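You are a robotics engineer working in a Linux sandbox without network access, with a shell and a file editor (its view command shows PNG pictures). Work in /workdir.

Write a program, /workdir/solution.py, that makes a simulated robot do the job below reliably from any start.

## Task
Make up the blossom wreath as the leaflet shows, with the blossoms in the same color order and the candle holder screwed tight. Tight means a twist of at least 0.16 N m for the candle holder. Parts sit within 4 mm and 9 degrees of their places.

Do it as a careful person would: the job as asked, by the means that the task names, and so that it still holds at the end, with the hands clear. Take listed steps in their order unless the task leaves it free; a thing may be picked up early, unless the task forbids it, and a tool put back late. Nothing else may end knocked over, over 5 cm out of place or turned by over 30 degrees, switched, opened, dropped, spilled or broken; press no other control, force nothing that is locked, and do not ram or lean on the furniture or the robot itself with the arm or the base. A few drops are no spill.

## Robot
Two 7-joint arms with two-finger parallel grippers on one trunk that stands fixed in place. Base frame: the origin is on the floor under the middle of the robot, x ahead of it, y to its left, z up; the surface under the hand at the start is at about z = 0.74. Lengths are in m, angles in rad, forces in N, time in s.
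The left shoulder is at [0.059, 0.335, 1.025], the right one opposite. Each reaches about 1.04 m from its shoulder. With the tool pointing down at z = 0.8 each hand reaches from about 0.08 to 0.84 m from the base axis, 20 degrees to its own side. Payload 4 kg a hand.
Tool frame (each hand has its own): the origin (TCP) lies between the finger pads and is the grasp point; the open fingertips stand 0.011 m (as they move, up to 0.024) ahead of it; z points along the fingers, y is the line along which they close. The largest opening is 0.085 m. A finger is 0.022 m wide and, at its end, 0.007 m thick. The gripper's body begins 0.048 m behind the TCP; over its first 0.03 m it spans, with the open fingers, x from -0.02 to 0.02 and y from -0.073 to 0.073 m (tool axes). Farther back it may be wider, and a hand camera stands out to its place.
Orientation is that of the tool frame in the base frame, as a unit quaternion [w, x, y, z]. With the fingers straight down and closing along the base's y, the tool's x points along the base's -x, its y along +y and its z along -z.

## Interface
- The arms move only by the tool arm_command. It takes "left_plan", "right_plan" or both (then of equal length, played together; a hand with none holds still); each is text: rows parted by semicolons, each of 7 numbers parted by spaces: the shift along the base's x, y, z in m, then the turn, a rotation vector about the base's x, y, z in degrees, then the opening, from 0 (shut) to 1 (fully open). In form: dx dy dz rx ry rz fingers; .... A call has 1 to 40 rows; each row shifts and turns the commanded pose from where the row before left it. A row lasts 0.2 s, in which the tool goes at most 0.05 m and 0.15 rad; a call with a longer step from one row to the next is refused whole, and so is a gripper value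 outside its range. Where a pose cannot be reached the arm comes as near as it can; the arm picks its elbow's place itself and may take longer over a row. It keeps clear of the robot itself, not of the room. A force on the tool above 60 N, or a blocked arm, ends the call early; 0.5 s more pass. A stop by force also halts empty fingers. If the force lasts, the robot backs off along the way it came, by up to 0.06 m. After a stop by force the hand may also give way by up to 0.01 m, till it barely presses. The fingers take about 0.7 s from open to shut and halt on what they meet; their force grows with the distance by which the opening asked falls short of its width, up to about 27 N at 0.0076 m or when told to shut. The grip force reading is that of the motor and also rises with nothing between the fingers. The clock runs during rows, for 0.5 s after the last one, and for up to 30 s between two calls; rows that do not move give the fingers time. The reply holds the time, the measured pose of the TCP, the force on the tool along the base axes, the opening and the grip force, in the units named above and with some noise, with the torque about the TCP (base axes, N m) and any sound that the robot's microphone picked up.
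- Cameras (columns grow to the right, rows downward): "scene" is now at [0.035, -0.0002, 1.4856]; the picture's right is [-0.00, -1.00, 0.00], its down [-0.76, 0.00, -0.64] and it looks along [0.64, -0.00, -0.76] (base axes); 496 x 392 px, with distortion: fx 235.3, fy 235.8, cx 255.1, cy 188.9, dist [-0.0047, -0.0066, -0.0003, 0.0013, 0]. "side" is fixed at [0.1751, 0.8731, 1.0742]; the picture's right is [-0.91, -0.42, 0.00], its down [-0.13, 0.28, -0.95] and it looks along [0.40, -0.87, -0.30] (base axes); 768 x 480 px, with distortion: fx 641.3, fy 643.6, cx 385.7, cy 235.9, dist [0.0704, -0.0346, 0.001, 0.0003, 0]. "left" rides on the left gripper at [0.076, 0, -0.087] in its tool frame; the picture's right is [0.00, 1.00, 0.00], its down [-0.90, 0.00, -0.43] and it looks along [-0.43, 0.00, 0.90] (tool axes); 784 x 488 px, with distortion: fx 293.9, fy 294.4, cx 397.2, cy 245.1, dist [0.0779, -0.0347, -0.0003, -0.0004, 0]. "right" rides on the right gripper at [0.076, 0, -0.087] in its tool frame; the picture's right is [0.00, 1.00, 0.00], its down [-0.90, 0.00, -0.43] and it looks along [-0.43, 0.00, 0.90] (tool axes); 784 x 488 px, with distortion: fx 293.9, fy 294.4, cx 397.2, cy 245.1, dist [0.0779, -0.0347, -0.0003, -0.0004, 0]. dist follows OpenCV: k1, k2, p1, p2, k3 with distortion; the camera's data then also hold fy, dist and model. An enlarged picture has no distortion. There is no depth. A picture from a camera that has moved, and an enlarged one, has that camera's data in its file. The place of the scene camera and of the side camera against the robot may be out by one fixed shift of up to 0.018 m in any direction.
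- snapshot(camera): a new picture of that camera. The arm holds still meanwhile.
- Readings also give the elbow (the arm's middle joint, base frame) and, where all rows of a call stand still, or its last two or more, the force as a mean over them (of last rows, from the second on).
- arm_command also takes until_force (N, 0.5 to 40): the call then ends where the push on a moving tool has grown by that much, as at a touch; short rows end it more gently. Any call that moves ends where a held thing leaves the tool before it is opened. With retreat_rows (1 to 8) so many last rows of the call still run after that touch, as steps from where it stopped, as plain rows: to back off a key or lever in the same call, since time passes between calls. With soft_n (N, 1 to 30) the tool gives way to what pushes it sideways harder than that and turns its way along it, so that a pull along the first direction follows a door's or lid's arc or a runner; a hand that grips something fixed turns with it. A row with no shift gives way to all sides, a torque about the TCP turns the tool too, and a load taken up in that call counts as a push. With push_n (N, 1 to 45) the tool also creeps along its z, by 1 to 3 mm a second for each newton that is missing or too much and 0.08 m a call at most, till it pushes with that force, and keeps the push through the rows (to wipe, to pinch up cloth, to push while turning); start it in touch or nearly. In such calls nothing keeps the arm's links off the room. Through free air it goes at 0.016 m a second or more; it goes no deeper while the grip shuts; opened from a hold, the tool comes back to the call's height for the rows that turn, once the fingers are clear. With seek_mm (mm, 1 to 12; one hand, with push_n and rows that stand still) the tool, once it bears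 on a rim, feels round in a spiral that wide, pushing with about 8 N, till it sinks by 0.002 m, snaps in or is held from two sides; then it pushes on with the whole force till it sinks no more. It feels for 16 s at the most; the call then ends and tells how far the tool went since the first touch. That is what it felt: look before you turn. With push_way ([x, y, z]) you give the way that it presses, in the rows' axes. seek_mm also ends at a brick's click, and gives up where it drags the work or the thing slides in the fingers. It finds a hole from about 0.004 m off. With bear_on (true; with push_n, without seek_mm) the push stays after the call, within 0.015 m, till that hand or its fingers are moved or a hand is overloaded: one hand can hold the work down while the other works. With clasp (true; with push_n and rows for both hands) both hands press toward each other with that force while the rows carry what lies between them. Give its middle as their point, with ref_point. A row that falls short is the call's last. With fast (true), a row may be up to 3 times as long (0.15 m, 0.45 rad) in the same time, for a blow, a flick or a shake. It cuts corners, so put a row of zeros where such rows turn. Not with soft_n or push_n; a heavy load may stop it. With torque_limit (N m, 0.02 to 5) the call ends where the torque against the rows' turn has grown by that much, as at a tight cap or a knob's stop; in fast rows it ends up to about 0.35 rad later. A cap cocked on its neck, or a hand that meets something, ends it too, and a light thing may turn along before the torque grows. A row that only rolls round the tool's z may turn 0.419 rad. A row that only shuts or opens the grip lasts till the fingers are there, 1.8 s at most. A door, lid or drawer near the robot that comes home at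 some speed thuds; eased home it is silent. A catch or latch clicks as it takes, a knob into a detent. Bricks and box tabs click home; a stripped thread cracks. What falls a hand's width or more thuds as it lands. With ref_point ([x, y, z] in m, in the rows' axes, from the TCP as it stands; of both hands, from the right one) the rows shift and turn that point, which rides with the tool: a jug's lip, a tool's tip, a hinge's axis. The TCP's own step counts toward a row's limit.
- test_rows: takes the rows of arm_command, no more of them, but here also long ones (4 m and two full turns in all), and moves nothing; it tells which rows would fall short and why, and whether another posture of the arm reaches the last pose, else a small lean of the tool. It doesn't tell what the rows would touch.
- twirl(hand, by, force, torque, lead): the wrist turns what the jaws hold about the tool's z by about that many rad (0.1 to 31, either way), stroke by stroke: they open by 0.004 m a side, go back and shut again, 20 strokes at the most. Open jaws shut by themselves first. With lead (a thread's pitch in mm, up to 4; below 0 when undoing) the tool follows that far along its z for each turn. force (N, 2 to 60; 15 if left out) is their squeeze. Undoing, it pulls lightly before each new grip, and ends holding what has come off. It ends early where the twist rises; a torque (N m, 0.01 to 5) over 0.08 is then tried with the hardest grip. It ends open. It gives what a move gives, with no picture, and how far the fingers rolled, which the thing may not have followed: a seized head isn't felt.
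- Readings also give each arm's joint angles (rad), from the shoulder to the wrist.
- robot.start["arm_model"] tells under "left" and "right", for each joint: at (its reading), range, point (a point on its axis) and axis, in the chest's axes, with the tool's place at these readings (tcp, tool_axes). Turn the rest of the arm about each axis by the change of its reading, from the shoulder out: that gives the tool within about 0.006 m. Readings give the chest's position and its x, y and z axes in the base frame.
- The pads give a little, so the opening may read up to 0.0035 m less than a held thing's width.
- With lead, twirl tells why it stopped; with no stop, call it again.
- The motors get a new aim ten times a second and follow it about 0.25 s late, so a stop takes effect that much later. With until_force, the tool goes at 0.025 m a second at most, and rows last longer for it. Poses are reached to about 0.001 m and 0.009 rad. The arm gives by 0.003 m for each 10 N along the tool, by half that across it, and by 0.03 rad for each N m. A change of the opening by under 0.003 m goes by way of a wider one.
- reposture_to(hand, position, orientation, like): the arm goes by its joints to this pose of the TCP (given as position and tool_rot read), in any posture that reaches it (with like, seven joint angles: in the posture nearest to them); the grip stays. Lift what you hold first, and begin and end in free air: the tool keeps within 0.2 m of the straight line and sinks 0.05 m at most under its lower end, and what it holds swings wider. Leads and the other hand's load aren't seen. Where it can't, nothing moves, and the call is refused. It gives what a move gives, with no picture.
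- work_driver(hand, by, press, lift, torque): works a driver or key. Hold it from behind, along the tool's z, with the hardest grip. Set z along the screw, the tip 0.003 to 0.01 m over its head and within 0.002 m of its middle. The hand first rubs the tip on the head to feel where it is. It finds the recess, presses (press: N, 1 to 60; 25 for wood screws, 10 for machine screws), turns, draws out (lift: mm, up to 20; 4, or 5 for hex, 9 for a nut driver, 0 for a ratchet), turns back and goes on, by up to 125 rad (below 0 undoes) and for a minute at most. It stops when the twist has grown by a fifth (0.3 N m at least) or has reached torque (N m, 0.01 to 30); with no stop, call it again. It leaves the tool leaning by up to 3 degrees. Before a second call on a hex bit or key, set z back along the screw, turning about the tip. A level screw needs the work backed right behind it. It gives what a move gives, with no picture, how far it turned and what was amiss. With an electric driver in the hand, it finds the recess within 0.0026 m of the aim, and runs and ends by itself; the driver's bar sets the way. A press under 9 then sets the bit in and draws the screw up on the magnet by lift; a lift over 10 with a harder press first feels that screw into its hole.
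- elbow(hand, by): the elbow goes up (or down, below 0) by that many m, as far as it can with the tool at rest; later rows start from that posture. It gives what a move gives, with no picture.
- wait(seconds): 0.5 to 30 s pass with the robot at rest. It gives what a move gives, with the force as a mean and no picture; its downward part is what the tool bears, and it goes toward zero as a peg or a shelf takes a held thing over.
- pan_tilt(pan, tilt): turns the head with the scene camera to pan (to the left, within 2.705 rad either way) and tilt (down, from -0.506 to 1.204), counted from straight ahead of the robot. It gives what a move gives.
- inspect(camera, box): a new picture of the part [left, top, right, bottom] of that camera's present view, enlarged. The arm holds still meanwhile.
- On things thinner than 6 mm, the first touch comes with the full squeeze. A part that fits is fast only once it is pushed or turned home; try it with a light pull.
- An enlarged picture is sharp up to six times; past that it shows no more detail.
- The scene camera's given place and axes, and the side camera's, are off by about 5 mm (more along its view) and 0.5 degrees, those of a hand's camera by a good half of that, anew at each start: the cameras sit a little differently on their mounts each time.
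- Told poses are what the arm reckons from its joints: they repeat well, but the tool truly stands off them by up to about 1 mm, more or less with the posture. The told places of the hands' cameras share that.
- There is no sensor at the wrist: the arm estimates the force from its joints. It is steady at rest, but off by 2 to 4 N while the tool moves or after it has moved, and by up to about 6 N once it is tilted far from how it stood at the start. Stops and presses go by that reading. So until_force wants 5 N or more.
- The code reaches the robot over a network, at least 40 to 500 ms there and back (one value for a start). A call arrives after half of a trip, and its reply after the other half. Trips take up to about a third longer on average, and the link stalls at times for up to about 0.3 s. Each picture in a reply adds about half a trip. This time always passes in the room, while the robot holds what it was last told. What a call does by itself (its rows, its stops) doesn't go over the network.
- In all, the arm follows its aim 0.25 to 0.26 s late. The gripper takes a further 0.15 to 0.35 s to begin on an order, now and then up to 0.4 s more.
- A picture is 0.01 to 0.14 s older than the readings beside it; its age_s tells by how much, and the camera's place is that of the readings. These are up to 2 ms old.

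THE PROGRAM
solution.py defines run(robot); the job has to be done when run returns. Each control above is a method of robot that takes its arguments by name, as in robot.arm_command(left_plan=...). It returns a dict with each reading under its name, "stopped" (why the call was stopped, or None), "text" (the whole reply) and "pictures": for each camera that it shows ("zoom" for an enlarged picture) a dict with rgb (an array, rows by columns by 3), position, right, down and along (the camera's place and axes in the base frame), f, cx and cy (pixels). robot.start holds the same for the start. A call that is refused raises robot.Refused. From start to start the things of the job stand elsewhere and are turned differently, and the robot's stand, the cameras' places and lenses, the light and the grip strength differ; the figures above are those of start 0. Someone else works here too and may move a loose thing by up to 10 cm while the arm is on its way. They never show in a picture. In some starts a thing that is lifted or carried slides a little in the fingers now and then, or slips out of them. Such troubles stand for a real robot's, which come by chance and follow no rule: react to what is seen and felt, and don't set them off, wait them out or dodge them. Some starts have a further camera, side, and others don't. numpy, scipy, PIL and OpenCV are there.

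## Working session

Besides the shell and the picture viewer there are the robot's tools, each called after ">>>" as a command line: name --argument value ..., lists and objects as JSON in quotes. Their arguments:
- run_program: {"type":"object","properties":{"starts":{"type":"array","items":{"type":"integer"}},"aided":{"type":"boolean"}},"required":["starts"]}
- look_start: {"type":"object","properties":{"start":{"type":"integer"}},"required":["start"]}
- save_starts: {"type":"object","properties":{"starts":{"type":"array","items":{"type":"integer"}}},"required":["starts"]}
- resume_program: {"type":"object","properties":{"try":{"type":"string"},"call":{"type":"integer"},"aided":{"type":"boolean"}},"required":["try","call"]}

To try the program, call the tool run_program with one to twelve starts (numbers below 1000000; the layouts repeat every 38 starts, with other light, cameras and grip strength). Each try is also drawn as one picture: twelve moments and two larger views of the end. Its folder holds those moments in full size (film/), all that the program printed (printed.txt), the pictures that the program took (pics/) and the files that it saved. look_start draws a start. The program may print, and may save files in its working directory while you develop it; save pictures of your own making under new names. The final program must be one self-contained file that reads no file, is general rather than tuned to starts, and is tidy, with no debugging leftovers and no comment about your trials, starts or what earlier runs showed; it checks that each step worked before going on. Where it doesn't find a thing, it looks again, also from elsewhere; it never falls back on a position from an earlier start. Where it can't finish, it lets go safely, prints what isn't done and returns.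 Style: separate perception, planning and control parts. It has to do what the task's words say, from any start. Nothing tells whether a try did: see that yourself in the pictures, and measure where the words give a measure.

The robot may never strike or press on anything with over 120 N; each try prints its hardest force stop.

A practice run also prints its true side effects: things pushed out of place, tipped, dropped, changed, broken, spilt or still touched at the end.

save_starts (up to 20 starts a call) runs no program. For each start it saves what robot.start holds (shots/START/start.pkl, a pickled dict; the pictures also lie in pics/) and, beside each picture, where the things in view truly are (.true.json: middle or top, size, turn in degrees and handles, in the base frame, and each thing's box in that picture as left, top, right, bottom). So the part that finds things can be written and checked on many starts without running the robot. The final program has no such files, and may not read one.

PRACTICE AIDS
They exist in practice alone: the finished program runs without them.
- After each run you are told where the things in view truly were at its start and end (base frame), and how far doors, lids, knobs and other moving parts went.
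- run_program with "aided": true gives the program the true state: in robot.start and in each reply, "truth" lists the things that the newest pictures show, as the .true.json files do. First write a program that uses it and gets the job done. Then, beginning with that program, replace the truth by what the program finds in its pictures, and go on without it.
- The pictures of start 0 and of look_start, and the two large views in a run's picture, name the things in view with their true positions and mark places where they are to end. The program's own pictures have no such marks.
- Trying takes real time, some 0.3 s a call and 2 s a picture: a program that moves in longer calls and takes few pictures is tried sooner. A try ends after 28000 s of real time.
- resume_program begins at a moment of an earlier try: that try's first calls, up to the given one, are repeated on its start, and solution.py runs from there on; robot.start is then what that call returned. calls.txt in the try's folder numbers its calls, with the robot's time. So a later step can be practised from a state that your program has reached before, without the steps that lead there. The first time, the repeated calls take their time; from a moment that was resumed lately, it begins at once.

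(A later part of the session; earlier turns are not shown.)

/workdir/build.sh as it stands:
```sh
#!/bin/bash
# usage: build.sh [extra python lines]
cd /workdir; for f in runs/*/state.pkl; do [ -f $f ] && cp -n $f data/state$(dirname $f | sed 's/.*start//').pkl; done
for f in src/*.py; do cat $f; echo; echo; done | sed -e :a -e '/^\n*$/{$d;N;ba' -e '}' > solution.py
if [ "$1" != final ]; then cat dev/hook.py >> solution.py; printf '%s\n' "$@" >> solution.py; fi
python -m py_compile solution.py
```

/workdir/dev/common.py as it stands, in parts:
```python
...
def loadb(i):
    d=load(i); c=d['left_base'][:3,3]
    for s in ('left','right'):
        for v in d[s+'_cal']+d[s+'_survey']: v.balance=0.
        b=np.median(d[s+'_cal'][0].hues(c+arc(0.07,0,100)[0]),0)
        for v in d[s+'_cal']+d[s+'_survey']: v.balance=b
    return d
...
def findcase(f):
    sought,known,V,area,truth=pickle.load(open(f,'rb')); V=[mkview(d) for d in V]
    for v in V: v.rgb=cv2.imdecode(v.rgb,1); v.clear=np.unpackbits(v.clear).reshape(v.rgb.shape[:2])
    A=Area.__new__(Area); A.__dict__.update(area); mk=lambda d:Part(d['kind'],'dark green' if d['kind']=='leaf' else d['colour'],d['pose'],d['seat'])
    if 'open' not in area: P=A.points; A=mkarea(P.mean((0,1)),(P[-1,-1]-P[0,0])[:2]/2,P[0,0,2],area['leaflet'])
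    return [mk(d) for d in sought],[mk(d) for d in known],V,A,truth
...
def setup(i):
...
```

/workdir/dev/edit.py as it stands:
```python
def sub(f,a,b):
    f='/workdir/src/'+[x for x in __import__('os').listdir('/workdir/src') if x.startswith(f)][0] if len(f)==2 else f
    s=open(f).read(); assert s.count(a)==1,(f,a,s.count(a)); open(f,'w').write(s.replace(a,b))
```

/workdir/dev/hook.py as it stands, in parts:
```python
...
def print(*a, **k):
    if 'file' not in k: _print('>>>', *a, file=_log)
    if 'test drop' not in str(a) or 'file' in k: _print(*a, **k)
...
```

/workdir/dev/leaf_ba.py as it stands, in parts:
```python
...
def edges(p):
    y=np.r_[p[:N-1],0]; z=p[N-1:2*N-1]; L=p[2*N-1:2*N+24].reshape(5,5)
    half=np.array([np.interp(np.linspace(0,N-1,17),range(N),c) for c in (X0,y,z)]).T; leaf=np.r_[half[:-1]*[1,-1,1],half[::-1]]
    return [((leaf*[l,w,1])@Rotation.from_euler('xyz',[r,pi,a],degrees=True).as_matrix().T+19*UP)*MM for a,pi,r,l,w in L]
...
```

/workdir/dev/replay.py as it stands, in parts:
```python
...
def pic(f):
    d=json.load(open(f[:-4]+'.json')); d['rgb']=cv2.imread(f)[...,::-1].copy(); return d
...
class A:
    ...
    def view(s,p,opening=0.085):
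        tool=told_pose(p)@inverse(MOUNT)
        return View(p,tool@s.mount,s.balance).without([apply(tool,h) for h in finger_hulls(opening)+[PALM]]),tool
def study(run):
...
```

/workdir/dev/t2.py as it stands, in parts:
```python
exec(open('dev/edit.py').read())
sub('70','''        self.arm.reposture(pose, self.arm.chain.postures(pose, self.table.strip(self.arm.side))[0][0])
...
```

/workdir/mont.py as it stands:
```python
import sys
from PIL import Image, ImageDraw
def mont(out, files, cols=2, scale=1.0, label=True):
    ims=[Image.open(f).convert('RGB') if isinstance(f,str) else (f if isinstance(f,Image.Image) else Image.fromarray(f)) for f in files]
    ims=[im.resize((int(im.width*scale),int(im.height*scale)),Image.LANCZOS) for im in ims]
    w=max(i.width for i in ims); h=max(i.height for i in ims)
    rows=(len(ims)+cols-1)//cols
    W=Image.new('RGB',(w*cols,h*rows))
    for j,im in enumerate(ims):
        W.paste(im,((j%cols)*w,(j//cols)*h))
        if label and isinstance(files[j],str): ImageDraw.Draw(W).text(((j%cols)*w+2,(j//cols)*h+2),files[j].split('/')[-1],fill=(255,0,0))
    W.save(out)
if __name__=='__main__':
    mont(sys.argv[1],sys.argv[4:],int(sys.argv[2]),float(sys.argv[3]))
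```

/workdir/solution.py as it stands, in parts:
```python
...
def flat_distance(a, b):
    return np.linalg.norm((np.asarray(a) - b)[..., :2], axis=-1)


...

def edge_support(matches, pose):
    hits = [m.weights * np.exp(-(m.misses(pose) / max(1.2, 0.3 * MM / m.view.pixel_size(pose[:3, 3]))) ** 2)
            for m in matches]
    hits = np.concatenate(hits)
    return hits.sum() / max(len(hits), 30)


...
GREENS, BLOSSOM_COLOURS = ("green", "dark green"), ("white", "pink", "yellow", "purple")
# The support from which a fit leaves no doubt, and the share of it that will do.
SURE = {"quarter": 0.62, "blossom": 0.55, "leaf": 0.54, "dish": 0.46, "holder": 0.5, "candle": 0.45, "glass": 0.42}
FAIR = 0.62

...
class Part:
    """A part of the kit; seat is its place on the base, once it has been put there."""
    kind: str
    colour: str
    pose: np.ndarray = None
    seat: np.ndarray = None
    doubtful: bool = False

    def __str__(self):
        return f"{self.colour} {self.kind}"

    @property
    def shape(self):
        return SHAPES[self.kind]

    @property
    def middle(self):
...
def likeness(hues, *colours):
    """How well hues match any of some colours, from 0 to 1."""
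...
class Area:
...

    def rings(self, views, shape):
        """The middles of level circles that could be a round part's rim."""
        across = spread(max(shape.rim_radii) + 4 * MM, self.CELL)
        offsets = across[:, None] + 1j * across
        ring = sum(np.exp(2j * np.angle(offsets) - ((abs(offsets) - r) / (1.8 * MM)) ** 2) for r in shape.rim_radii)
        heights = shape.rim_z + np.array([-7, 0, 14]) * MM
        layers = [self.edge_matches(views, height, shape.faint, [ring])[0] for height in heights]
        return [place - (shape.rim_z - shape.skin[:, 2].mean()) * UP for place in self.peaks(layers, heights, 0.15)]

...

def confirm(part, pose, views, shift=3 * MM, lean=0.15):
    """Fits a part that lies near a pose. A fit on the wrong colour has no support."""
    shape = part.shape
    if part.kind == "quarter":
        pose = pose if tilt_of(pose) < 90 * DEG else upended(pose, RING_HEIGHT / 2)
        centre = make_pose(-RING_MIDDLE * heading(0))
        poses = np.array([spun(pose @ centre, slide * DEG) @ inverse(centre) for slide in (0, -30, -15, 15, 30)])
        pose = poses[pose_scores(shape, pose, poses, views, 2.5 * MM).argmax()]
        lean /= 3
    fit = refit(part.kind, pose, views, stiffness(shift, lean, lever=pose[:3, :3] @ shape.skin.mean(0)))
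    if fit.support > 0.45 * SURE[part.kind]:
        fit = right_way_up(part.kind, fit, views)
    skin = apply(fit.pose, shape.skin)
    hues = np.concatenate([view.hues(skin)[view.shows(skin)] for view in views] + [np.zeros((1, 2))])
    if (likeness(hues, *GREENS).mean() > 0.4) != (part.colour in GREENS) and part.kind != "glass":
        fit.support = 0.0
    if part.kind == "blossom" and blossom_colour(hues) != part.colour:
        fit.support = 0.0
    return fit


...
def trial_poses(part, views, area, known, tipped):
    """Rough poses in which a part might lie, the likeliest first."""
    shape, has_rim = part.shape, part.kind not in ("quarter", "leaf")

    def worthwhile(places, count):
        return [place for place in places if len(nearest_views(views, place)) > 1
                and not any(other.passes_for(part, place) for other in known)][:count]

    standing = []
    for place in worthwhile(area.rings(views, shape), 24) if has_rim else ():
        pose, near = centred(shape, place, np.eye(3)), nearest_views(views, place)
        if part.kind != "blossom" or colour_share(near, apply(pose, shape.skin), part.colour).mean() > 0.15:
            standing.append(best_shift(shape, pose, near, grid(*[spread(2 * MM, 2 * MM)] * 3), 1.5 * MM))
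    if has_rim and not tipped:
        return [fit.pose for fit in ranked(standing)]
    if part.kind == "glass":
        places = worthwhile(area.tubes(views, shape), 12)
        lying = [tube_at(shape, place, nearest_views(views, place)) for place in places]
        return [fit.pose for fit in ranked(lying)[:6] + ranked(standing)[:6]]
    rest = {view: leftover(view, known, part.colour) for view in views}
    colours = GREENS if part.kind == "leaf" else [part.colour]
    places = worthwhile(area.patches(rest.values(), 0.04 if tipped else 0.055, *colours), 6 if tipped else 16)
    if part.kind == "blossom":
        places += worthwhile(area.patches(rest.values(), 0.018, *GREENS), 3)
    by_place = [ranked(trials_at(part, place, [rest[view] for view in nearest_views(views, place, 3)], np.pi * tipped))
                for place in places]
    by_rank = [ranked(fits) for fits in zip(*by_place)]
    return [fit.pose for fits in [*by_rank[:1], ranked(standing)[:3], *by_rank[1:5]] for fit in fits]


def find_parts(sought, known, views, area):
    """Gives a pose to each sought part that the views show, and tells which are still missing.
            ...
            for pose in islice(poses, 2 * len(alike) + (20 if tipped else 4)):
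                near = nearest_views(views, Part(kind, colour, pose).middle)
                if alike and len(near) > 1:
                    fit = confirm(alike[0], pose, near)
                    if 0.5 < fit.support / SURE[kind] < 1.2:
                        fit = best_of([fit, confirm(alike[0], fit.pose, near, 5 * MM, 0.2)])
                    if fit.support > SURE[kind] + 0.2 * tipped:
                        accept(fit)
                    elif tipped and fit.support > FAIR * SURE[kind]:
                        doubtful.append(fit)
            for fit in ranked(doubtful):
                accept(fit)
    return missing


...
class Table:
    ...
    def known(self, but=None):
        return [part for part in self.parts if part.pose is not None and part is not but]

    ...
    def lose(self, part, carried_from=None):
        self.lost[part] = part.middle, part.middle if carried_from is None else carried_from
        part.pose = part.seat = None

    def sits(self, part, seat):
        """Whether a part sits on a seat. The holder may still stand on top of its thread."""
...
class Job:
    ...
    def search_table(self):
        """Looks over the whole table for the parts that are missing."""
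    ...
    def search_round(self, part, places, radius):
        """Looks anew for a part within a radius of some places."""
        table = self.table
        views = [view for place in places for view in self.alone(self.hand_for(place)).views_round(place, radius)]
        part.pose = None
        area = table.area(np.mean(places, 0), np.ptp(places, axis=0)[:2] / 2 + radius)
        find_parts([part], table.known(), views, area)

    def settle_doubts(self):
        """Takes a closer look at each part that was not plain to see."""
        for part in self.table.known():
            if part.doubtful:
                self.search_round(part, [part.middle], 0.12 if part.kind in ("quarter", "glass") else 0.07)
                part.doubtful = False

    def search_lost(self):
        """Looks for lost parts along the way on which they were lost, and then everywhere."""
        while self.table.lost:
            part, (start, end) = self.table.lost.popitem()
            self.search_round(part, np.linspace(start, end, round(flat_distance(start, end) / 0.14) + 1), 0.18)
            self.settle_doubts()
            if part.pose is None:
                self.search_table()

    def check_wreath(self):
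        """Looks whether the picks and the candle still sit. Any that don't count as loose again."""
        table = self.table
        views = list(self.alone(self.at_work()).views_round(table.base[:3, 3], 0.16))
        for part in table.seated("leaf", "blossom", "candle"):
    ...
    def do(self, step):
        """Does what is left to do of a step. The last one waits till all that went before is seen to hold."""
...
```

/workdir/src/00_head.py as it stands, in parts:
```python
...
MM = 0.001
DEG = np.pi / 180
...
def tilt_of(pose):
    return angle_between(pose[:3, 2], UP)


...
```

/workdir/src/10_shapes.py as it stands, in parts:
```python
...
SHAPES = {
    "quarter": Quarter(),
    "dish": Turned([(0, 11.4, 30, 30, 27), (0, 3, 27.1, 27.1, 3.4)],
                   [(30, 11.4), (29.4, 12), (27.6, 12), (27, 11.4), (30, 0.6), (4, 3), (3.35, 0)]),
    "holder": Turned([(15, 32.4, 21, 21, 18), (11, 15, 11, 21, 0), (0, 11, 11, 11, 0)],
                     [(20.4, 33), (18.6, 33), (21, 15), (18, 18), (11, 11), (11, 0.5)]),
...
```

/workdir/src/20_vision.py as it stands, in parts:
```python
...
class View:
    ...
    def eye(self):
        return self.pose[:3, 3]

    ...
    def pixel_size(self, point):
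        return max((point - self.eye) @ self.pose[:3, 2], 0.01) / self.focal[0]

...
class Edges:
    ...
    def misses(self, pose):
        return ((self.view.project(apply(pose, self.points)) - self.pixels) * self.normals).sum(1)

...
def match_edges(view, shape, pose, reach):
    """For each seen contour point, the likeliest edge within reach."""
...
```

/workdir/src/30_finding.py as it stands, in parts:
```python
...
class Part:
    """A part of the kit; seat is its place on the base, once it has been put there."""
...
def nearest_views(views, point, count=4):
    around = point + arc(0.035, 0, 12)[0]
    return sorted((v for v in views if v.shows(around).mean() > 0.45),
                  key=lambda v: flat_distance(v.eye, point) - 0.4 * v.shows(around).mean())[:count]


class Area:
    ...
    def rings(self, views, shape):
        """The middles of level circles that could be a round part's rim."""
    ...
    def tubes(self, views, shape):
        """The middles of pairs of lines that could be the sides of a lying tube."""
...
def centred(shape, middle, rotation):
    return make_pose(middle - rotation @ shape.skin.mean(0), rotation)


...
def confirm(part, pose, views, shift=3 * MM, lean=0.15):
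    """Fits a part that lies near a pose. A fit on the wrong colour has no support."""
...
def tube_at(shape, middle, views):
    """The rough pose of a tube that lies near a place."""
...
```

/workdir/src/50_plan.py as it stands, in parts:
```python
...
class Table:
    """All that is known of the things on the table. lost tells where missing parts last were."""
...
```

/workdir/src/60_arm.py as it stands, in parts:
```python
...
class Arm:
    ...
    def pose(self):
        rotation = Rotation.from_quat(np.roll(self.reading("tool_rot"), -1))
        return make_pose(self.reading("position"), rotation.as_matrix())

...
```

```bash
cd /workdir && cat > dev/cache.py <<'E'
import sys; sys.path.insert(0,'dev')
from replay import *
for r in sys.argv[1:]:
    table,arms,views,z=study(r)
    pickle.dump((table.base,table.middle,table.leaflet,[(a.mount,a.balance) for a in arms],z),open(f'data/study_{r}.pkl','wb'))
E
export OMP_NUM_THREADS=1; (python dev/cache.py 037_start27 037_start24 036_start20 & python dev/cache.py 037_start25 037_start26 036_start22; wait); cat dev/tip_test.py | head -60
```

```text
exec(open('dev/common.py').read())
from multiprocessing import Pool
def job(a):
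  i,kind,col,t=a
  F=pickle.load(open('data/found.pkl','rb'))[i]; known=[Part(*f) for f in F if f[2] is not None and tilt_of(f[2])<0.5]
  d=loadb(i); c=d['left_base'][:3,3]; V=d['left_survey']+d['right_survey']; A=Area(c,(0.3,0.56),c[2]-BASE_THICKNESS,pickle.load(open('data/leaflet.pkl','rb'))[i]); p=Part(kind,col); t=np.array(d['start'][t]['centre'] if np.isscalar(t) else t)
  t0=time.time(); TT=trial_poses(p,V,A,known,True); s=f'{i} {kind} {col} {time.time()-t0:.0f}s n{len(TT)}:'; n=0
  for r,T in enumerate(TT):
    m=Part(kind,'',T).middle
    if np.linalg.norm(m-t)<0.04 and n<6:
        n+=1; f=confirm(p,T,nearest_views(V,m)); s+=f' #{r}({tilt_of(T)/DEG:.0f},{azimuth(T[:3,2])/DEG:.0f},z{(m[2]-c[2])*1000:.0f})->{f.support*100:.0f}'
  return s
C=[(0,'leaf','green',15),(0,'blossom','white',13),(1,'blossom','purple',8),(6,'holder','brass',(0.265,0.025,0.758)),(14,'holder','brass',(0.205,0.017,0.758)),(10,'leaf','green',15),(13,'blossom','purple',8),(19,'leaf','green',6),(6,'leaf','green',15),(6,'blossom','pink',5)]
print('\n'.join(Pool(2).map(job,C,1)))
```

```bash
cd /workdir && cat dev/common.py; grep -n glass dev/*.py | cut -c1-220 | head -20; cat > dev/g.py <<'E'
import sys; sys.path.insert(0,'dev')
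from replay import *
def load(r):
    base,middle,leaflet,ab,z=pickle.load(open(f'data/study_{r}.pkl','rb'))
    t=Table(); t.base,t.middle,t.leaflet=base,middle,leaflet
    arms=[A(),A()]
    for a,(m,b) in zip(arms,ab): a.mount,a.balance=m,b
    return t,arms,[arms[k].view(pic(f))[0] for k in (0,1) for f in z[10*k+4:10*k+10]],z
G=SHAPES['glass']; P=Part('glass','clear')
def pieces(pose,views):
    ms=[match_edges(v,G,pose,0.5*MM) for v in views]
    hits=np.concatenate([m.weights*np.exp(-(m.misses(pose)/max(1.2,0.3*MM/m.view.pixel_size(pose[:3,3])))**2) for m in ms])
    z=np.concatenate([m.points[:,2] for m in ms])
    return [(round(float(hits[k].mean()),2) if k.any() else None,int(k.sum())) for k in (z<1e-4,z>0.1139,(z>1e-4)&(z<0.1139))]
if __name__=='__main__':
    t,arms,views,z=load('037_start27')
    area=t.area(t.middle,(0.3,0.56))
    F=copy(G); F.rim_z=0.0
    pl=area.rings(views,F); print([np.round(p,3).tolist() for p in pl][:10])
    for p in pl[:6]:
        near=nearest_views(views,p); f=confirm(P,centred(G,p,np.eye(3)),near); print(np.round(f.pose[:3,3],3),round(tilt_of(f.pose)/DEG),round(f.support,2),len(near),pieces(f.pose,near))
    for p in area.tubes(views,G)[:8]:
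        near=nearest_views(views,p)
        if len(near)>1:
            f=confirm(P,tube_at(G,p,near).pose,near); print('tube',np.round(f.pose[:3,3],3),round(tilt_of(f.pose)/DEG),round(f.support,2),len(near),pieces(f.pose,near))
    F=pickle.load(open('data/found.pkl','rb'))
    for i in F if isinstance(F,dict) else range(len(F)):
        for f in F[i]:
            if f[0]=='glass': print(i,None if f[2] is None else (np.round(f[2][:3,3],3),round(tilt_of(f[2])/DEG)))
E
python dev/g.py
```

```text
import os; os.environ["OMP_NUM_THREADS"]=os.environ["OPENBLAS_NUM_THREADS"]="1"
import sys,glob,pickle,json,time
sys.path.insert(0,'/workdir')
for _f in sorted(glob.glob('/workdir/src/*.py')): exec(compile(open(_f).read(),_f,'exec'))
from mont import mont
np.set_printoptions(precision=4,suppress=True,linewidth=200)
def told(p):
    U,_,Vt=np.linalg.svd(np.c_[p['right'],p['down'],p['along']]); return make_pose(p['position'],U@Vt)
def draw(view,items,scale=1,gain=1):
    im=cv2.resize(np.clip(view.rgb*float(gain),0,255).astype(np.uint8),None,fx=scale,fy=scale,interpolation=cv2.INTER_AREA if scale<1 else cv2.INTER_CUBIC)
    for k,(shape,pose) in enumerate(items):
        for u in outline(view,shape,pose)[2]: cv2.circle(im,tuple((((u+.5)*scale-.5)*16).astype(int)),12,(255,0,0),-1,cv2.LINE_AA,4)
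    return im
def mkview(d):
    v=View.__new__(View); v.__dict__.update(d); v.smoothed={}; return v
def load(i):
    d=pickle.load(open(f'/workdir/data/s{i}.pkl','rb'))
    for k in ('left_cal','right_cal','left_survey','right_survey'): d[k]=[mkview(x) for x in d[k]]
    for k in ('scene','leaflet'): d[k]=mkview(d[k])
    return d
def crop(v,p,half=0.05,size=200,items=(),gain=1):
    u=v.project(np.array(p)); r=half/v.pixel_size(np.array(p)); s=size/(2*r)
    M=np.array([[s,0,size/2-s*u[0]],[0,s,size/2-s*u[1]]]); im=cv2.warpAffine(np.clip(v.rgb*float(gain),0,255).astype(np.uint8),M,(size,size),flags=cv2.INTER_CUBIC)
    for shape,pose in items:
        for q in outline(v,shape,pose)[2]: cv2.circle(im,tuple(((q*s+M[:,2])*16).astype(int)),8,(255,0,0),-1,cv2.LINE_AA,4)
    return im
def label(im,t):
    cv2.putText(im,str(t),(2,12),0,0.42,(0,0,0),3); cv2.putText(im,str(t),(2,12),0,0.42,(255,255,255),1); return im
def near(views,p,n):
    return sorted([v for v in views if v.shows(np.array(p))],key=lambda v:flat_distance(v.eye,p))[:n]
def loadb(i):
    d=load(i); c=d['left_base'][:3,3]
    for s in ('left','right'):
        for v in d[s+'_cal']+d[s+'_survey']: v.balance=0.
        b=np.median(d[s+'_cal'][0].hues(c+arc(0.07,0,100)[0]),0)
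        for v in d[s+'_cal']+d[s+'_survey']: v.balance=b
    return d
cv2.setNumThreads(1)
def shot(run,n,name='*'):
    f=sorted(glob.glob(f'/workdir/runs/{run}/{int(n):04d}_{name}.pkl'))[0]; lab,pose,fit,d,extra=pickle.load(open(f,'rb')); v=mkview(d)
    calls=[l.split() for l in open(f'/workdir/runs/{run}/calls.txt')]; k=sum(1 for c in calls if c[0].isdigit() and int(c[0])<=int(n) and 'inspect' in c)
    g=sorted(glob.glob(f'/workdir/runs/{run}/pics/*_zoom.png'),key=lambda s:int(s.split('/')[-1].split('_')[0]))
    v.rgb=np.ascontiguousarray(cv2.imread(g[k-1])[...,::-1]); v.clear=np.unpackbits(v.clear).reshape(v.rgb.shape[:2])
    return lab,pose,fit,v,extra
def moves(run):
    f=open(f'/workdir/runs/{run}/moves.bin','rb'); out=[]
    try:
        while True: out.append(pickle.load(f))
    except EOFError: return out
def mpose(m):
    h,r=m[3],m[4]; return make_pose(r[h+'_position'],Rotation.from_quat(np.roll(r[h+'_tool_rot'],-1)).as_matrix())
def mpath(ms,n):
    k=[m[0] for m in ms].index(n); m=ms[k]; prev=[x for x in ms[:k] if x[3]==m[3]][-1]; P=[mpose(prev)]
    for row in m[2][m[3]+'_plan'].split(';'): P.append(nudged(P[-1],np.array(row.split(),float)[:6]*[1,1,1,DEG,DEG,DEG]))
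    return P,prev,m
def state(run):
    base,middle,leaflet,terrain,poses,steps,arms=pickle.load(open(f'/workdir/runs/{run}/state.pkl','rb')); T=Table(); T.base=base; T.middle,T.leaflet,T.terrain=middle,leaflet,terrain
    for p,q in zip(T.parts,poses): p.pose=q
    class R: pass
    r=R(); r.start=pickle.load(open(f'/workdir/shots/{int(run.split("start")[1])%38}/start.pkl','rb')); link=Link(r); A=[Arm(link,n) for n in('left','right')]
    for a,x in zip(A,arms): a.mount,a.balance=x
    return T,[Step(s[0],'dark green' if s[0]=='leaf' else s[1],s[2]) for s in steps],A
def findcase(f):
    sought,known,V,area,truth=pickle.load(open(f,'rb')); V=[mkview(d) for d in V]
    for v in V: v.rgb=cv2.imdecode(v.rgb,1); v.clear=np.unpackbits(v.clear).reshape(v.rgb.shape[:2])
    A=Area.__new__(Area); A.__dict__.update(area); mk=lambda d:Part(d['kind'],'dark green' if d['kind']=='leaf' else d['colour'],d['pose'],d['seat'])
    if 'open' not in area: P=A.points; A=mkarea(P.mean((0,1)),(P[-1,-1]-P[0,0])[:2]/2,P[0,0,2],area['leaflet'])
    return [mk(d) for d in sought],[mk(d) for d in known],V,A,truth
def mkarea(c,h,z,leaflet): return Area(c,h,z,[apply(levelled(leaflet), box_corners((-0.005, -0.215, 0), (0.5, 0.215, 0)))])
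def setup(i):
    f=f'/workdir/data/setup{i}.pkl'
    if not os.path.exists(f):
        d=loadb(i); T=Table(); T.set_base(d['left_base']); T.leaflet=pickle.load(open('data/leaflet.pkl','rb'))[i]; F=list(pickle.load(open('data/found.pkl','rb'))[i])
        for p in T.parts:
            k=[n for n,x in enumerate(F) if x[0]==p.kind and x[1].split()[-1]==p.colour.split()[-1]][0]; p.pose=F.pop(k)[2]
        T.terrain=map_terrain(d['left_survey']+d['right_survey'],T.area(T.middle,(0.3,0.56)),T.base,T.leaflet,T.known())
        pickle.dump((T.base,T.middle,T.leaflet,T.terrain,[p.pose for p in T.parts]),open(f,'wb'))
    T=Table(); T.base,T.middle,T.leaflet,T.terrain,P=pickle.load(open(f,'rb'))
    for p,q in zip(T.parts,P): p.pose=q
    class R: pass
    r=R(); r.start=pickle.load(open(f'/workdir/shots/{i}/start.pkl','rb')); link=Link(r)
    return T,[Arm(link,n) for n in('left','right')]
dev/fake.py:4:REST={'blossom':(51,152),'leaf':(37,52,145),'candle':(0,90),'glass':(0,90),'holder':(0,90,35,180),'dish':(0,180),'quarter':(0,180)}
dev/find_test.py:3:KIT=[('quarter','green',4),('dish','brass',1),('holder','brass',1),('candle','white',1),('glass','clear',1),('blossom','yellow',2),('blossom','pink',2),('blossom','purple',2),('blossom','white',2),('le
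dev/geo2.py:38:print(tri(G('glass'),[(1040-705,1154-878),(311,1634-1317)]), tri([G('candle')[0],G('glass')[1]],[(333,1110-878),(567,1511-1317)]))
dev/geo2.py:39:for n,mk,g,u,z in (('dish',Dish,[30,11,27,2,4],(295,692-439),0.759),('cup',Cup,[21,31,18,15,13.5,11],(1029-705,720-439),0.779),('candle',Candle,[17,58],(333,1110-878),0.805),('glass',Glass,[26,111,23],(104
dev/hook.py:37:        key = {'dish': 'collar', 'holder': 'socket', 'glass': 'chimney', '': 'base'}.get(label.split(' ')[-1], label.split(' ')[-1])
dev/hook.py:38:        T = sorted([x for x in _truth if key in x['name'] or (key == 'chimney' and 'glass' in x['name'])], key=lambda x: np.linalg.norm(np.array(x['centre']) - fit.pose[:3, 3]))
dev/replay.py:36:        if part.kind=='glass': print('   confirm',np.round(pose[:3,3],3),round(tilt_of(pose)/DEG),'->',np.round(f.pose[:3,3],3),round(tilt_of(f.pose)/DEG),round(f.support,2),len(views))
dev/replay.py:45:    print([np.round(p,3).tolist() for p in area.rings(views,SHAPES['glass'])][:10])
dev/replay.py:47:    print([np.round(p,3).tolist() for p in full.rings(views,SHAPES['glass'])][:10])
dev/show2.py:8:            S=SHAPES[lab.split()[1]]; h={'glass':0.07,'quarter':0.1,'candle':0.05}.get(lab.split()[1],0.038)
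dev/showfind.py:7:        for v in near(V,c,3 if at else 1): ims.append(label(crop(v,c,{'glass':0.09,'quarter':0.13,'candle':0.07}.get(p.kind,0.05),400 if at else 400,[(p.shape,p.pose)] if p.pose is not None else [],1.3)
[[0.372, 0.186, 0.806], [0.46, 0.188, 0.806], [0.626, 0.186, 0.806], [0.504, -0.466, 0.82], [0.628, -0.46, 0.82], [0.72, -0.282, 0.82], [0.374, -0.426, 0.806], [0.52, -0.34, 0.82], [0.544, -0.216, 0.82], [0.454, 0.256, 0.82]]
[0.372 0.187 0.752] 4 0.23 4 [(0.32, 591), (0.13, 395), (0.16, 293)]
[0.461 0.188 0.751] 7 0.15 4 [(0.23, 624), (0.07, 410), (0.09, 419)]
[0.627 0.187 0.748] 0 0.62 4 [(0.54, 624), (0.47, 238), (0.83, 383)]
[ 0.503 -0.464  0.761] 7 0.22 2 [(0.32, 312), (0.11, 312), (0.24, 228)]
[ 0.624 -0.456  0.766] 1 0.17 2 [(0.28, 312), (0.08, 208), (0.11, 212)]
Traceback (most recent call last):
  File "/workdir/dev/g.py", line 21, in <module>
    near=nearest_views(views,p); f=confirm(P,centred(G,p,np.eye(3)),near); print(np.round(f.pose[:3,3],3),round(tilt_of(f.pose)/DEG),round(f.support,2),len(near),pieces(f.pose,near))
                                   ~~~~~~~^^^^^^^^^^^^^^^^^^^^^^^^^^^^^^^
  File "/workdir/solution.py", line 902, in confirm
    fit = refit(part.kind, pose, views, stiffness(shift, lean, lever=pose[:3, :3] @ shape.skin.mean(0)))
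  File "/workdir/solution.py", line 862, in refit
    fit = best_of([fit_pose(shape, pose, views, prior), home_in(shape, pose, views, prior, coarseness)])
                   ~~~~~~~~^^^^^^^^^^^^^^^^^^^^^^^^^^^
  File "/workdir/solution.py", line 549, in fit_pose
    return Fit(pose, edge_support(matches, pose))
                     ~~~~~~~~~~~~^^^^^^^^^^^^^^^
  File "/workdir/solution.py", line 555, in edge_support
    hits = np.concatenate(hits)
ValueError: need at least one array to concatenate
```

```bash
cd /workdir && sed -i 's/for p in pl\[:6\]/for p in pl[:0]/' dev/g.py && (OMP_NUM_THREADS=1 python dev/g.py > /tmp/g.txt &) ; python - <<'E'
exec(open('dev/common.py').read())
for f in sorted(glob.glob('runs/*/*find*.pkl')):
    try:
        s,k,V,a,truth=pickle.load(open(f,'rb'))
    except Exception as e: continue
    for d in s:
        if d['kind']=='glass' and len(s)<4: print(f,len(V),None if d['pose'] is None else (d['pose'][:3,3],round(tilt_of(d['pose'])/DEG)))
print([ (f.split('/')[1],f.split('/')[2]) for f in sorted(glob.glob('runs/0[23]*/*glass*.pkl'))][-60:])
E
sleep 12; cat /tmp/g.txt; grep -l glass runs/*/printed.txt
```

```text
runs/032_start11/0107_find.pkl 6 (array([0.6261, 0.0394, 0.7884]), 89)
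runs/032_start11/0114_find.pkl 3 (array([0.6263, 0.0398, 0.7885]), 90)
runs/032_start14/0147_find.pkl 6 (array([0.455 , 0.0012, 0.7894]), 90)
runs/032_start14/0153_find.pkl 3 (array([0.455 , 0.0005, 0.7882]), 90)
runs/032_start7/0119_find.pkl 6 (array([0.5746, 0.0651, 0.7892]), 91)
runs/032_start7/0125_find.pkl 3 (array([0.5748, 0.065 , 0.7878]), 90)
runs/032_start9/0147_find.pkl 6 (array([0.6169, 0.1645, 0.747 ]), 0)
runs/035_start16/0035_find.pkl 3 (array([0.4768, 0.134 , 0.7489]), 0)
[]
[[0.372, 0.186, 0.806], [0.46, 0.188, 0.806], [0.626, 0.186, 0.806], [0.504, -0.466, 0.82], [0.628, -0.46, 0.82], [0.72, -0.282, 0.82], [0.374, -0.426, 0.806], [0.52, -0.34, 0.82], [0.544, -0.216, 0.82], [0.454, 0.256, 0.82]]
tube [ 0.668 -0.058  0.805] 103 0.24 2 [(0.08, 118), (0.07, 185), (0.66, 114)]
tube [ 0.34  -0.246  0.781] 98 0.29 4 [(0.55, 489), (0.1, 624), (0.26, 397)]
tube [0.729 0.334 0.757] 78 0.25 2 [(0.3, 240), (0.08, 156), (0.32, 166)]
tube [0.625 0.311 0.769] 84 0.17 4 [(0.07, 323), (0.12, 578), (0.32, 403)]
tube [ 0.493 -0.395  0.829] 104 0.12 4 [(0.08, 530), (0.16, 624), (0.12, 392)]
tube [ 0.703 -0.409  0.802] 90 0.15 2 [(0.12, 172), (0.22, 312), (0.08, 200)]
tube [ 0.439 -0.294  0.752] 81 0.13 4 [(0.12, 534), (0.17, 624), (0.09, 453)]
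0 (array([0.668, 0.242, 0.748]), 0)
1 (array([0.678, 0.138, 0.749]), 0)
2 (array([0.628, 0.137, 0.748]), 0)
3 (array([0.528, 0.188, 0.748]), 0)
4 (array([0.578, 0.137, 0.749]), 0)
5 (array([0.497, 0.138, 0.748]), 0)
6 (array([0.578, 0.137, 0.749]), 0)
7 (array([0.677, 0.187, 0.749]), 0)
8 (array([0.577, 0.088, 0.747]), 0)
9 (array([0.628, 0.187, 0.748]), 0)
10 (array([0.698, 0.309, 0.739]), 0)
11 (array([0.678, 0.288, 0.75 ]), 0)
12 (array([0.678, 0.288, 0.748]), 0)
13 (array([0.528, 0.237, 0.748]), 0)
14 (array([0.528, 0.137, 0.748]), 0)
15 (array([0.678, 0.188, 0.749]), 0)
16 (array([0.578, 0.136, 0.749]), 0)
17 (array([0.528, 0.087, 0.748]), 0)
18 (array([0.527, 0.087, 0.748]), 0)
19 (array([0.578, 0.187, 0.749]), 0)
runs/003_start0/printed.txt
runs/019_start4/printed.txt
runs/021_start0/printed.txt
runs/021_start1/printed.txt
runs/021_start2/printed.txt
runs/021_start3/printed.txt
runs/024_start0/printed.txt
runs/024_start3/printed.txt
runs/025_start14/printed.txt
runs/026_start10/printed.txt
runs/026_start3/printed.txt
runs/032_start11/printed.txt
runs/034_start16/printed.txt
runs/035_start16/printed.txt
runs/037_start27/printed.txt
```

```bash
cd /workdir && cat > /tmp/a.py <<'E'
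exec(open('dev/common.py').read())
G=SHAPES['glass']
def pieces(pose,views):
    ms=[match_edges(v,G,pose,0.5*MM) for v in views]
    hits=np.concatenate([m.weights*np.exp(-(m.misses(pose)/max(1.2,0.3*MM/m.view.pixel_size(pose[:3,3])))**2) for m in ms])
    z=np.concatenate([m.points[:,2] for m in ms])
    return round(hits.mean(),2),[(round(float(hits[k].mean()),2) if k.any() else None,int(k.sum())) for k in (z<1e-4,z>0.1139,(z>1e-4)&(z<0.1139))]
for f in 'runs/032_start11/0107 runs/032_start11/0114 runs/032_start14/0147 runs/032_start14/0153 runs/032_start7/0119 runs/032_start7/0125 runs/032_start9/0147 runs/035_start16/0035'.split():
    s,k,V,A,_=findcase(f+'_find.pkl'); p=[x for x in s if x.kind=='glass'][0]
    print(f,pieces(p.pose,nearest_views(V,p.middle)))
F=pickle.load(open('data/found.pkl','rb'))
for i in range(20):
    d=load(i); p=Part(*[f for f in F[i] if f[0]=='glass'][0][:3]); print(i,pieces(p.pose,nearest_views(d['left_survey']+d['right_survey'],p.middle)))
E
cat > /tmp/b.py <<'E'
import sys; sys.path.insert(0,'dev')
from g import *
t,arms,views,z=load('037_start27')
for ns in ((69,71,73),(481,483,485),(487,489,491),(506,508,510)):
    V=[arms[1].view(pic(f'runs/037_start27/pics/{n:03d}_zoom.png'))[0] for n in ns]
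    v=V[0]; c=v.eye+v.pose[:3,2]*(0.768-v.eye[2])/v.pose[2,2]; area=t.area(c,(0.15,0.15)); print(ns,c)
    for p in area.tubes(V,G)[:5]:
        near=nearest_views(V,p)
        if len(near)>1:
            f=confirm(P,tube_at(G,p,near).pose,near); print('tube',np.round(f.pose[:3,3],3),round(tilt_of(f.pose)/DEG),round(f.support,2),len(near),pieces(f.pose,near))
E
export OMP_NUM_THREADS=1; python /tmp/b.py > /tmp/b.txt & python /tmp/a.py; wait; cat /tmp/b.txt
```

```text
runs/032_start11/0107 (np.float64(0.43), [(0.27, 468), (0.28, 468), (0.85, 342)])
runs/032_start11/0114 (np.float64(0.41), [(0.17, 468), (0.31, 468), (0.88, 342)])
runs/032_start14/0147 (np.float64(0.46), [(0.41, 319), (0.38, 624), (0.62, 434)])
runs/032_start14/0153 (np.float64(0.46), [(0.49, 468), (0.2, 468), (0.78, 342)])
runs/032_start7/0119 (np.float64(0.52), [(0.42, 506), (0.34, 624), (0.86, 455)])
runs/032_start7/0125 (np.float64(0.48), [(0.44, 468), (0.23, 468), (0.88, 342)])
runs/032_start9/0147 (np.float64(0.58), [(0.43, 624), (0.55, 468), (0.84, 399)])
runs/035_start16/0035 (np.float64(0.59), [(0.48, 468), (0.58, 468), (0.76, 342)])
0 (np.float64(0.59), [(0.48, 619), (0.55, 468), (0.81, 401)])
1 (np.float64(0.61), [(0.52, 624), (0.57, 481), (0.79, 422)])
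2 (np.float64(0.58), [(0.45, 624), (0.54, 476), (0.81, 420)])
3 (np.float64(0.62), [(0.45, 624), (0.64, 487), (0.83, 442)])
4 (np.float64(0.56), [(0.43, 606), (0.54, 458), (0.78, 400)])
5 (np.float64(0.62), [(0.49, 624), (0.63, 462), (0.79, 431)])
6 (np.float64(0.52), [(0.47, 624), (0.51, 513), (0.63, 409)])
7 (np.float64(0.58), [(0.46, 624), (0.55, 472), (0.8, 407)])
8 (np.float64(0.59), [(0.49, 624), (0.56, 478), (0.77, 404)])
9 (np.float64(0.62), [(0.49, 601), (0.62, 453), (0.81, 399)])
10 (np.float64(0.65), [(0.5, 312), (0.61, 225), (0.91, 217)])
11 (np.float64(0.46), [(0.35, 624), (0.41, 480), (0.66, 427)])
12 (np.float64(0.62), [(0.51, 624), (0.57, 482), (0.82, 431)])
13 (np.float64(0.63), [(0.54, 624), (0.63, 474), (0.75, 408)])
14 (np.float64(0.64), [(0.5, 624), (0.66, 481), (0.84, 409)])
15 (np.float64(0.53), [(0.42, 624), (0.51, 465), (0.74, 402)])
16 (np.float64(0.54), [(0.44, 624), (0.49, 478), (0.76, 423)])
17 (np.float64(0.65), [(0.54, 624), (0.64, 476), (0.83, 411)])
18 (np.float64(0.61), [(0.5, 624), (0.59, 488), (0.81, 424)])
19 (np.float64(0.62), [(0.48, 621), (0.63, 474), (0.82, 405)])
(69, 71, 73) [ 0.39253635 -0.31295888  0.768     ]
tube [ 0.335 -0.249  0.76 ] 88 0.26 3 [(0.31, 468), (0.13, 468), (0.37, 342)]
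tube [ 0.335 -0.328  0.769] 89 0.29 3 [(0.38, 461), (0.14, 459), (0.38, 324)]
tube [ 0.425 -0.328  0.785] 104 0.16 3 [(0.13, 423), (0.15, 389), (0.23, 259)]
tube [ 0.408 -0.33   0.765] 97 0.25 3 [(0.14, 468), (0.17, 362), (0.49, 299)]
tube [ 0.596 -0.258  0.79 ] 106 0.17 3 [(0.15, 95), (0.16, 468), (0.18, 289)]
(481, 483, 485) [ 0.42592505 -0.21139114  0.768     ]
tube [ 0.519 -0.083  0.768] 91 0.16 3 [(0.17, 421), (0.15, 337), (0.16, 285)]
(487, 489, 491) [ 0.45321517 -0.06035663  0.768     ]
tube [ 0.355 -0.207  0.805] 91 0.25 2 [(0.23, 312), (0.1, 312), (0.48, 228)]
tube [ 0.48  -0.206  0.812] 96 0.16 2 [(0.15, 312), (0.11, 312), (0.24, 200)]
tube [ 0.487 -0.291  0.814] 111 0.54 2 [(0.08, 51), (0.91, 312), (0.1, 204)]
tube [ 0.522 -0.223  0.766] 74 0.23 2 [(0.1, 312), (0.17, 312), (0.54, 197)]
tube [ 0.481 -0.121  0.773] 69 0.17 3 [(0.15, 468), (0.18, 401), (0.18, 340)]
(506, 508, 510) [ 0.60665059 -0.30388984  0.768     ]
tube [ 0.544 -0.332  0.755] 78 0.14 3 [(0.1, 468), (0.2, 468), (0.13, 342)]
tube [ 0.54  -0.392  0.77 ] 83 0.22 3 [(0.09, 435), (0.14, 468), (0.5, 312)]
tube [ 0.42  -0.33   0.791] 85 0.2 3 [(0.09, 381), (0.12, 468), (0.46, 306)]
tube [ 0.51  -0.393  0.766] 85 0.28 3 [(0.11, 387), (0.57, 436), (0.09, 316)]
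```

```bash
cd /workdir && python - <<'E'
exec(open('dev/edit.py').read())
sub('20','''def edge_support(matches, pose):
    hits = [m.weights * np.exp(-(m.misses(pose) / max(1.2, 0.3 * MM / m.view.pixel_size(pose[:3, 3]))) ** 2)
            for m in matches]
    hits = np.concatenate(hits)
''','''def edge_support(matches, pose, first=0):
    """The share of the contour's points, from the one numbered first on, that lie on edges."""
    hits = [m.weights * np.exp(-(m.misses(pose) / max(1.2, 0.3 * MM / m.view.pixel_size(pose[:3, 3]))) ** 2)
            for m in matches]
    hits = np.concatenate(hits)[np.concatenate([m.index for m in matches]) >= first]
''')
sub('30','''    def rings(self, views, shape):
        """The middles of level circles that could be a round part's rim."""''','''    def rings(self, views, shape, rim_z):
        """Where the middle of a round part would be if level circles were its rim at that height."""''')
sub('30','heights = shape.rim_z + np.array([-7, 0, 14]) * MM','heights = rim_z + np.array([-7, 0, 14]) * MM')
sub('30','place - (shape.rim_z - shape.skin','place - (rim_z - shape.skin')
sub('30','''    shape, has_rim = part.shape, part.kind not in ("quarter", "leaf")
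''','''    shape = part.shape
    rims = () if part.kind in ("quarter", "leaf") else (shape.rim_z, 0) if part.kind == "glass" else (shape.rim_z,)
''')
sub('30','for place in worthwhile(area.rings(views, shape), 24) if has_rim else ():','for place in [place for rim_z in rims for place in worthwhile(area.rings(views, shape, rim_z), 24)]:')
sub('30','if has_rim and not tipped:','if rims and not tipped:')
sub('30','''def confirm(part, pose, views, shift=3 * MM, lean=0.15):
    """Fits a part that lies near a pose. A fit on the wrong colour has no support."""''','''def sides_support(shape, pose, views):
    """The share of a tube's two straight sides that lies on edges."""
    return edge_support([match_edges(view, shape, pose, 0.5 * MM) for view in views], pose, len(shape.rims[0]))


def confirm(part, pose, views, shift=3 * MM, lean=0.15):
    """Fits a part that lies near a pose.

    A fit on the wrong colour has no support. The glass has no colour, so its sides must be plain to see instead.
    """''')
sub('30','''    if (likeness(hues, *GREENS).mean() > 0.4) != (part.colour in GREENS) and part.kind != "glass":
''','''    if part.kind == "glass":
        fit.support *= min(1.0, sides_support(shape, fit.pose, views) / 0.6) ** 2
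    elif (likeness(hues, *GREENS).mean() > 0.4) != (part.colour in GREENS):
''')
sub('30','''    doubtful: bool = False
''','''    doubtful: bool = False
    losses: int = 0
''')
sub('50','''        part.pose = part.seat = None
''','''        part.pose = part.seat = None
        part.losses += 1
''')
sub('80','''        """Looks for lost parts along the way on which they were lost, and then everywhere."""
        while self.table.lost:
            part, (start, end) = self.table.lost.popitem()
            self.search_round(part, np.linspace(start, end, round(flat_distance(start, end) / 0.14) + 1), 0.18)
            self.settle_doubts()
''','''        """Looks for lost parts along the way on which they were lost, and then everywhere.

        If a part is lost again and again, something else may have been taken for it: then everywhere comes first.
        """
        while self.table.lost:
            part, (start, end) = self.table.lost.popitem()
            if part.losses % 3 == 0:
                self.search_table()
            if part.pose is None:
                self.search_round(part, np.linspace(start, end, round(flat_distance(start, end) / 0.14) + 1), 0.18)
                self.settle_doubts()
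''')
E
./build.sh final; awk 'length>120' solution.py; grep -n "has_rim\|\.rings(" solution.py; grep -n "^def outline" -A12 solution.py;  grep -n "^def joined" -A4 solution.py
cat > /tmp/a.py <<'E'
exec(open('dev/common.py').read())
def show(tag,old,p,t0): print(tag,None if p.pose is None else (round(1000*np.linalg.norm(p.middle-old),1),round(tilt_of(p.pose)/DEG),p.doubtful),f'{time.time()-t0:.0f}s',flush=True)
for f in 'runs/032_start11/0114 runs/032_start14/0147 runs/032_start7/0125 runs/035_start16/0035'.split():
    s,k,V,A,_=findcase(f+'_find.pkl'); p=[x for x in s if x.kind=='glass'][0]; old=p.middle; p.pose=None; t0=time.time()
    find_parts([p],k,V,A); show(f,old,p,t0)
for i in (0,1,6,10,11,15,16):
    T,_=setup(i); d=loadb(i); p=T.parts[-1]; old=p.middle; p.pose=None; t0=time.time(); T.terrain=None
    find_parts([p],T.known(),d['left_survey']+d['right_survey'],T.area(T.middle,(0.3,0.56))); show(i,old,p,t0)
E
cat > /tmp/b.py <<'E'
import sys; sys.path.insert(0,'dev')
from g import *
def show(tag,p,t0): print(tag,None if p.pose is None else (np.round(p.pose[:3,3],3),round(tilt_of(p.pose)/DEG),p.doubtful),f'{time.time()-t0:.0f}s',flush=True)
for r in '037_start24 037_start25 037_start26 036_start20 036_start22 037_start27'.split():
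    t,arms,views,z=load(r); p=Part('glass','clear'); t0=time.time(); find_parts([p],[],views,t.area(t.middle,(0.3,0.56))); show(r,p,t0)
for ns in ((69,71,73),(487,489,491)):
    V=[arms[1].view(pic(f'runs/037_start27/pics/{n:03d}_zoom.png'))[0] for n in ns]
    v=V[0]; c=v.eye+v.pose[:3,2]*(0.768-v.eye[2])/v.pose[2,2]; p=Part('glass','clear'); t0=time.time(); find_parts([p],[],V,t.area(c,(0.18,0.18))); show(ns,p,t0)
E
export OMP_NUM_THREADS=1; timeout 170 python /tmp/b.py > /tmp/b.txt 2>&1 & timeout 170 python /tmp/a.py; wait; cat /tmp/b.txt
```

```text
978:    for place in [place for rim_z in rims for place in worthwhile(area.rings(views, shape, rim_z), 24)]:
476:def outline(view, shape, pose):
477-    """The seen contour points of a shape, with their pixels and normals."""
478-    points, tangents, seen = shape.contours(apply(inverse(pose), view.eye))
479-    index = np.flatnonzero(seen & view.shows(apply(pose, points)))
480-    pixels = view.project(apply(pose, points[index]))
481-    along = unit(view.project(apply(pose, points[index] + 1e-5 * tangents[index])) - pixels)
482-    return index, points[index], pixels, along[:, ::-1] * [1, -1]
483-
484-
485-def edge_profiles(view, pixels, normals, offsets, faint):
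486-    """Contrast, and edge strength from 0 to 1, at even offsets along each normal."""
487-    step = offsets[1] - offsets[0]
488-    across = np.r_[offsets[0] - step, offsets, offsets[-1] + step]
131:def joined(pieces):
132-    return tuple(np.concatenate(column) for column in zip(*pieces))
133-
134-
135-def arc(radius, z, count, start=0.0, end=2 * np.pi):
runs/032_start11/0114 (np.float64(0.0), 90, True) 24s
runs/032_start14/0147 (np.float64(0.0), 90, True) 28s
runs/032_start7/0125 (np.float64(0.0), 90, True) 21s
runs/035_start16/0035 (np.float64(0.0), 0, False) 1s
0 (np.float64(0.0), 0, False) 5s
1 (np.float64(0.0), 0, False) 5s
6 (np.float64(0.0), 0, False) 5s
10 (np.float64(0.0), 0, False) 4s
11 (np.float64(0.0), 0, False) 5s
15 (np.float64(0.0), 0, False) 4s
16 (np.float64(0.0), 0, False) 5s
037_start24 (array([0.529, 0.084, 0.748]), 0, False) 5s
037_start25 (array([0.628, 0.238, 0.749]), 0, False) 4s
037_start26 (array([0.578, 0.288, 0.748]), 0, False) 4s
036_start20 (array([0.579, 0.288, 0.748]), 0, False) 4s
036_start22 (array([0.629, 0.138, 0.748]), 0, False) 4s
037_start27 (array([0.627, 0.187, 0.748]), 0, False) 5s
(69, 71, 73) None 21s
(487, 489, 491) (array([ 0.506, -0.245,  0.768]), 88, True) 21s
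```

```bash
cd /workdir && cat > /tmp/b.py <<'E'
import sys; sys.path.insert(0,'dev')
from g import *
t,arms,views,z=load('037_start27')
for ns in eval(sys.argv[1]):
    V=[arms[1].view(pic(f'runs/037_start27/pics/{n:03d}_zoom.png'))[0] for n in ns]
    v=V[0]; c=v.eye+v.pose[:3,2]*(0.768-v.eye[2])/v.pose[2,2]; p=Part('glass','clear'); find_parts([p],[],V,t.area(c,(0.18,0.18)))
    if p.pose is None: print(ns,None); continue
    near=nearest_views(V,p.middle); print(ns,np.round(p.pose[:3,3],3),len(near),edge_support([match_edges(v,G,p.pose,0.5*MM) for v in near],p.pose),pieces(p.pose,near))
E
export OMP_NUM_THREADS=1; python /tmp/b.py "((487,489,491),(532,534,536))" & python /tmp/b.py "((558,560,562),(604,606,608))"; wait
```

```text
(558, 560, 562) [ 0.334 -0.248  0.768] 3 0.3310147905733487 [(0.39, 468), (0.12, 312), (0.46, 289)]
(604, 606, 608) None
(487, 489, 491) [ 0.506 -0.245  0.768] 2 0.273874377776158 [(0.19, 312), (0.14, 312), (0.69, 165)]
(532, 534, 536) None
```

```bash
cd /workdir && python - <<'E'
exec(open('dev/edit.py').read())
sub('30','''elif tipped and fit.support > FAIR * SURE[kind]:''','''elif tipped and fit.support > (FAIR_GLASS if kind == "glass" else FAIR) * SURE[kind]:''')
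sub('30','''# The support from which a fit leaves no doubt, and the share of it that will do.''','''# The support from which a fit leaves no doubt, and the share of it that will do; a search for the glass asks more.''')
sub('30','''FAIR = 0.62''','''FAIR, FAIR_GLASS = 0.62, 0.78''')
E
./build.sh final; awk 'length>120' solution.py; python -m pyflakes solution.py 2>&1 | head; diff data/final_v2.py solution.py | head -130; cp solution.py data/final_v3.py
```

```text
python3.13: No module named pyflakes
552c552,553
< def edge_support(matches, pose):
---
> def edge_support(matches, pose, first=0):
>     """The share of the contour's points, from the one numbered first on, that lie on edges."""
555c556
<     hits = np.concatenate(hits)
---
>     hits = np.concatenate(hits)[np.concatenate([m.index for m in matches]) >= first]
689c690
< # The support from which a fit leaves no doubt, and the share of it that will do.
---
> # The support from which a fit leaves no doubt, and the share of it that will do; a search for the glass asks more.
691c692
< FAIR = 0.62
---
> FAIR, FAIR_GLASS = 0.62, 0.78
701a703
>     losses: int = 0
807,808c809,810
<     def rings(self, views, shape):
<         """The middles of level circles that could be a round part's rim."""
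---
>     def rings(self, views, shape, rim_z):
>         """Where the middle of a round part would be if level circles were its rim at that height."""
812c814
<         heights = shape.rim_z + np.array([-7, 0, 14]) * MM
---
>         heights = rim_z + np.array([-7, 0, 14]) * MM
814c816
<         return [place - (shape.rim_z - shape.skin[:, 2].mean()) * UP for place in self.peaks(layers, heights, 0.15)]
---
>         return [place - (rim_z - shape.skin[:, 2].mean()) * UP for place in self.peaks(layers, heights, 0.15)]
892a895,899
> def sides_support(shape, pose, views):
>     """The share of a tube's two straight sides that lies on edges."""
>     return edge_support([match_edges(view, shape, pose, 0.5 * MM) for view in views], pose, len(shape.rims[0]))
> 
> 
894c901,904
<     """Fits a part that lies near a pose. A fit on the wrong colour has no support."""
---
>     """Fits a part that lies near a pose.
> 
>     A fit on the wrong colour has no support. The glass has no colour, so its sides must be plain to see instead.
>     """
907c917,919
<     if (likeness(hues, *GREENS).mean() > 0.4) != (part.colour in GREENS) and part.kind != "glass":
---
>     if part.kind == "glass":
>         fit.support *= min(1.0, sides_support(shape, fit.pose, views) / 0.6) ** 2
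>     elif (likeness(hues, *GREENS).mean() > 0.4) != (part.colour in GREENS):
958c970,971
<     shape, has_rim = part.shape, part.kind not in ("quarter", "leaf")
---
>     shape = part.shape
>     rims = () if part.kind in ("quarter", "leaf") else (shape.rim_z, 0) if part.kind == "glass" else (shape.rim_z,)
965c978
<     for place in worthwhile(area.rings(views, shape), 24) if has_rim else ():
---
>     for place in [place for rim_z in rims for place in worthwhile(area.rings(views, shape, rim_z), 24)]:
969c982
<     if has_rim and not tipped:
---
>     if rims and not tipped:
1016c1029
<                     elif tipped and fit.support > FAIR * SURE[kind]:
---
>                     elif tipped and fit.support > (FAIR_GLASS if kind == "glass" else FAIR) * SURE[kind]:
1477a1491
>         part.losses += 1
2296c2310,2313
<         """Looks for lost parts along the way on which they were lost, and then everywhere."""
---
>         """Looks for lost parts along the way on which they were lost, and then everywhere.
> 
>         If a part is lost again and again, something else may have been taken for it: then everywhere comes first.
>         """
2299,2300c2316,2320
<             self.search_round(part, np.linspace(start, end, round(flat_distance(start, end) / 0.14) + 1), 0.18)
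<             self.settle_doubts()
---
>             if part.losses % 3 == 0:
>                 self.search_table()
>             if part.pose is None:
>                 self.search_round(part, np.linspace(start, end, round(flat_distance(start, end) / 0.14) + 1), 0.18)
>                 self.settle_doubts()
```

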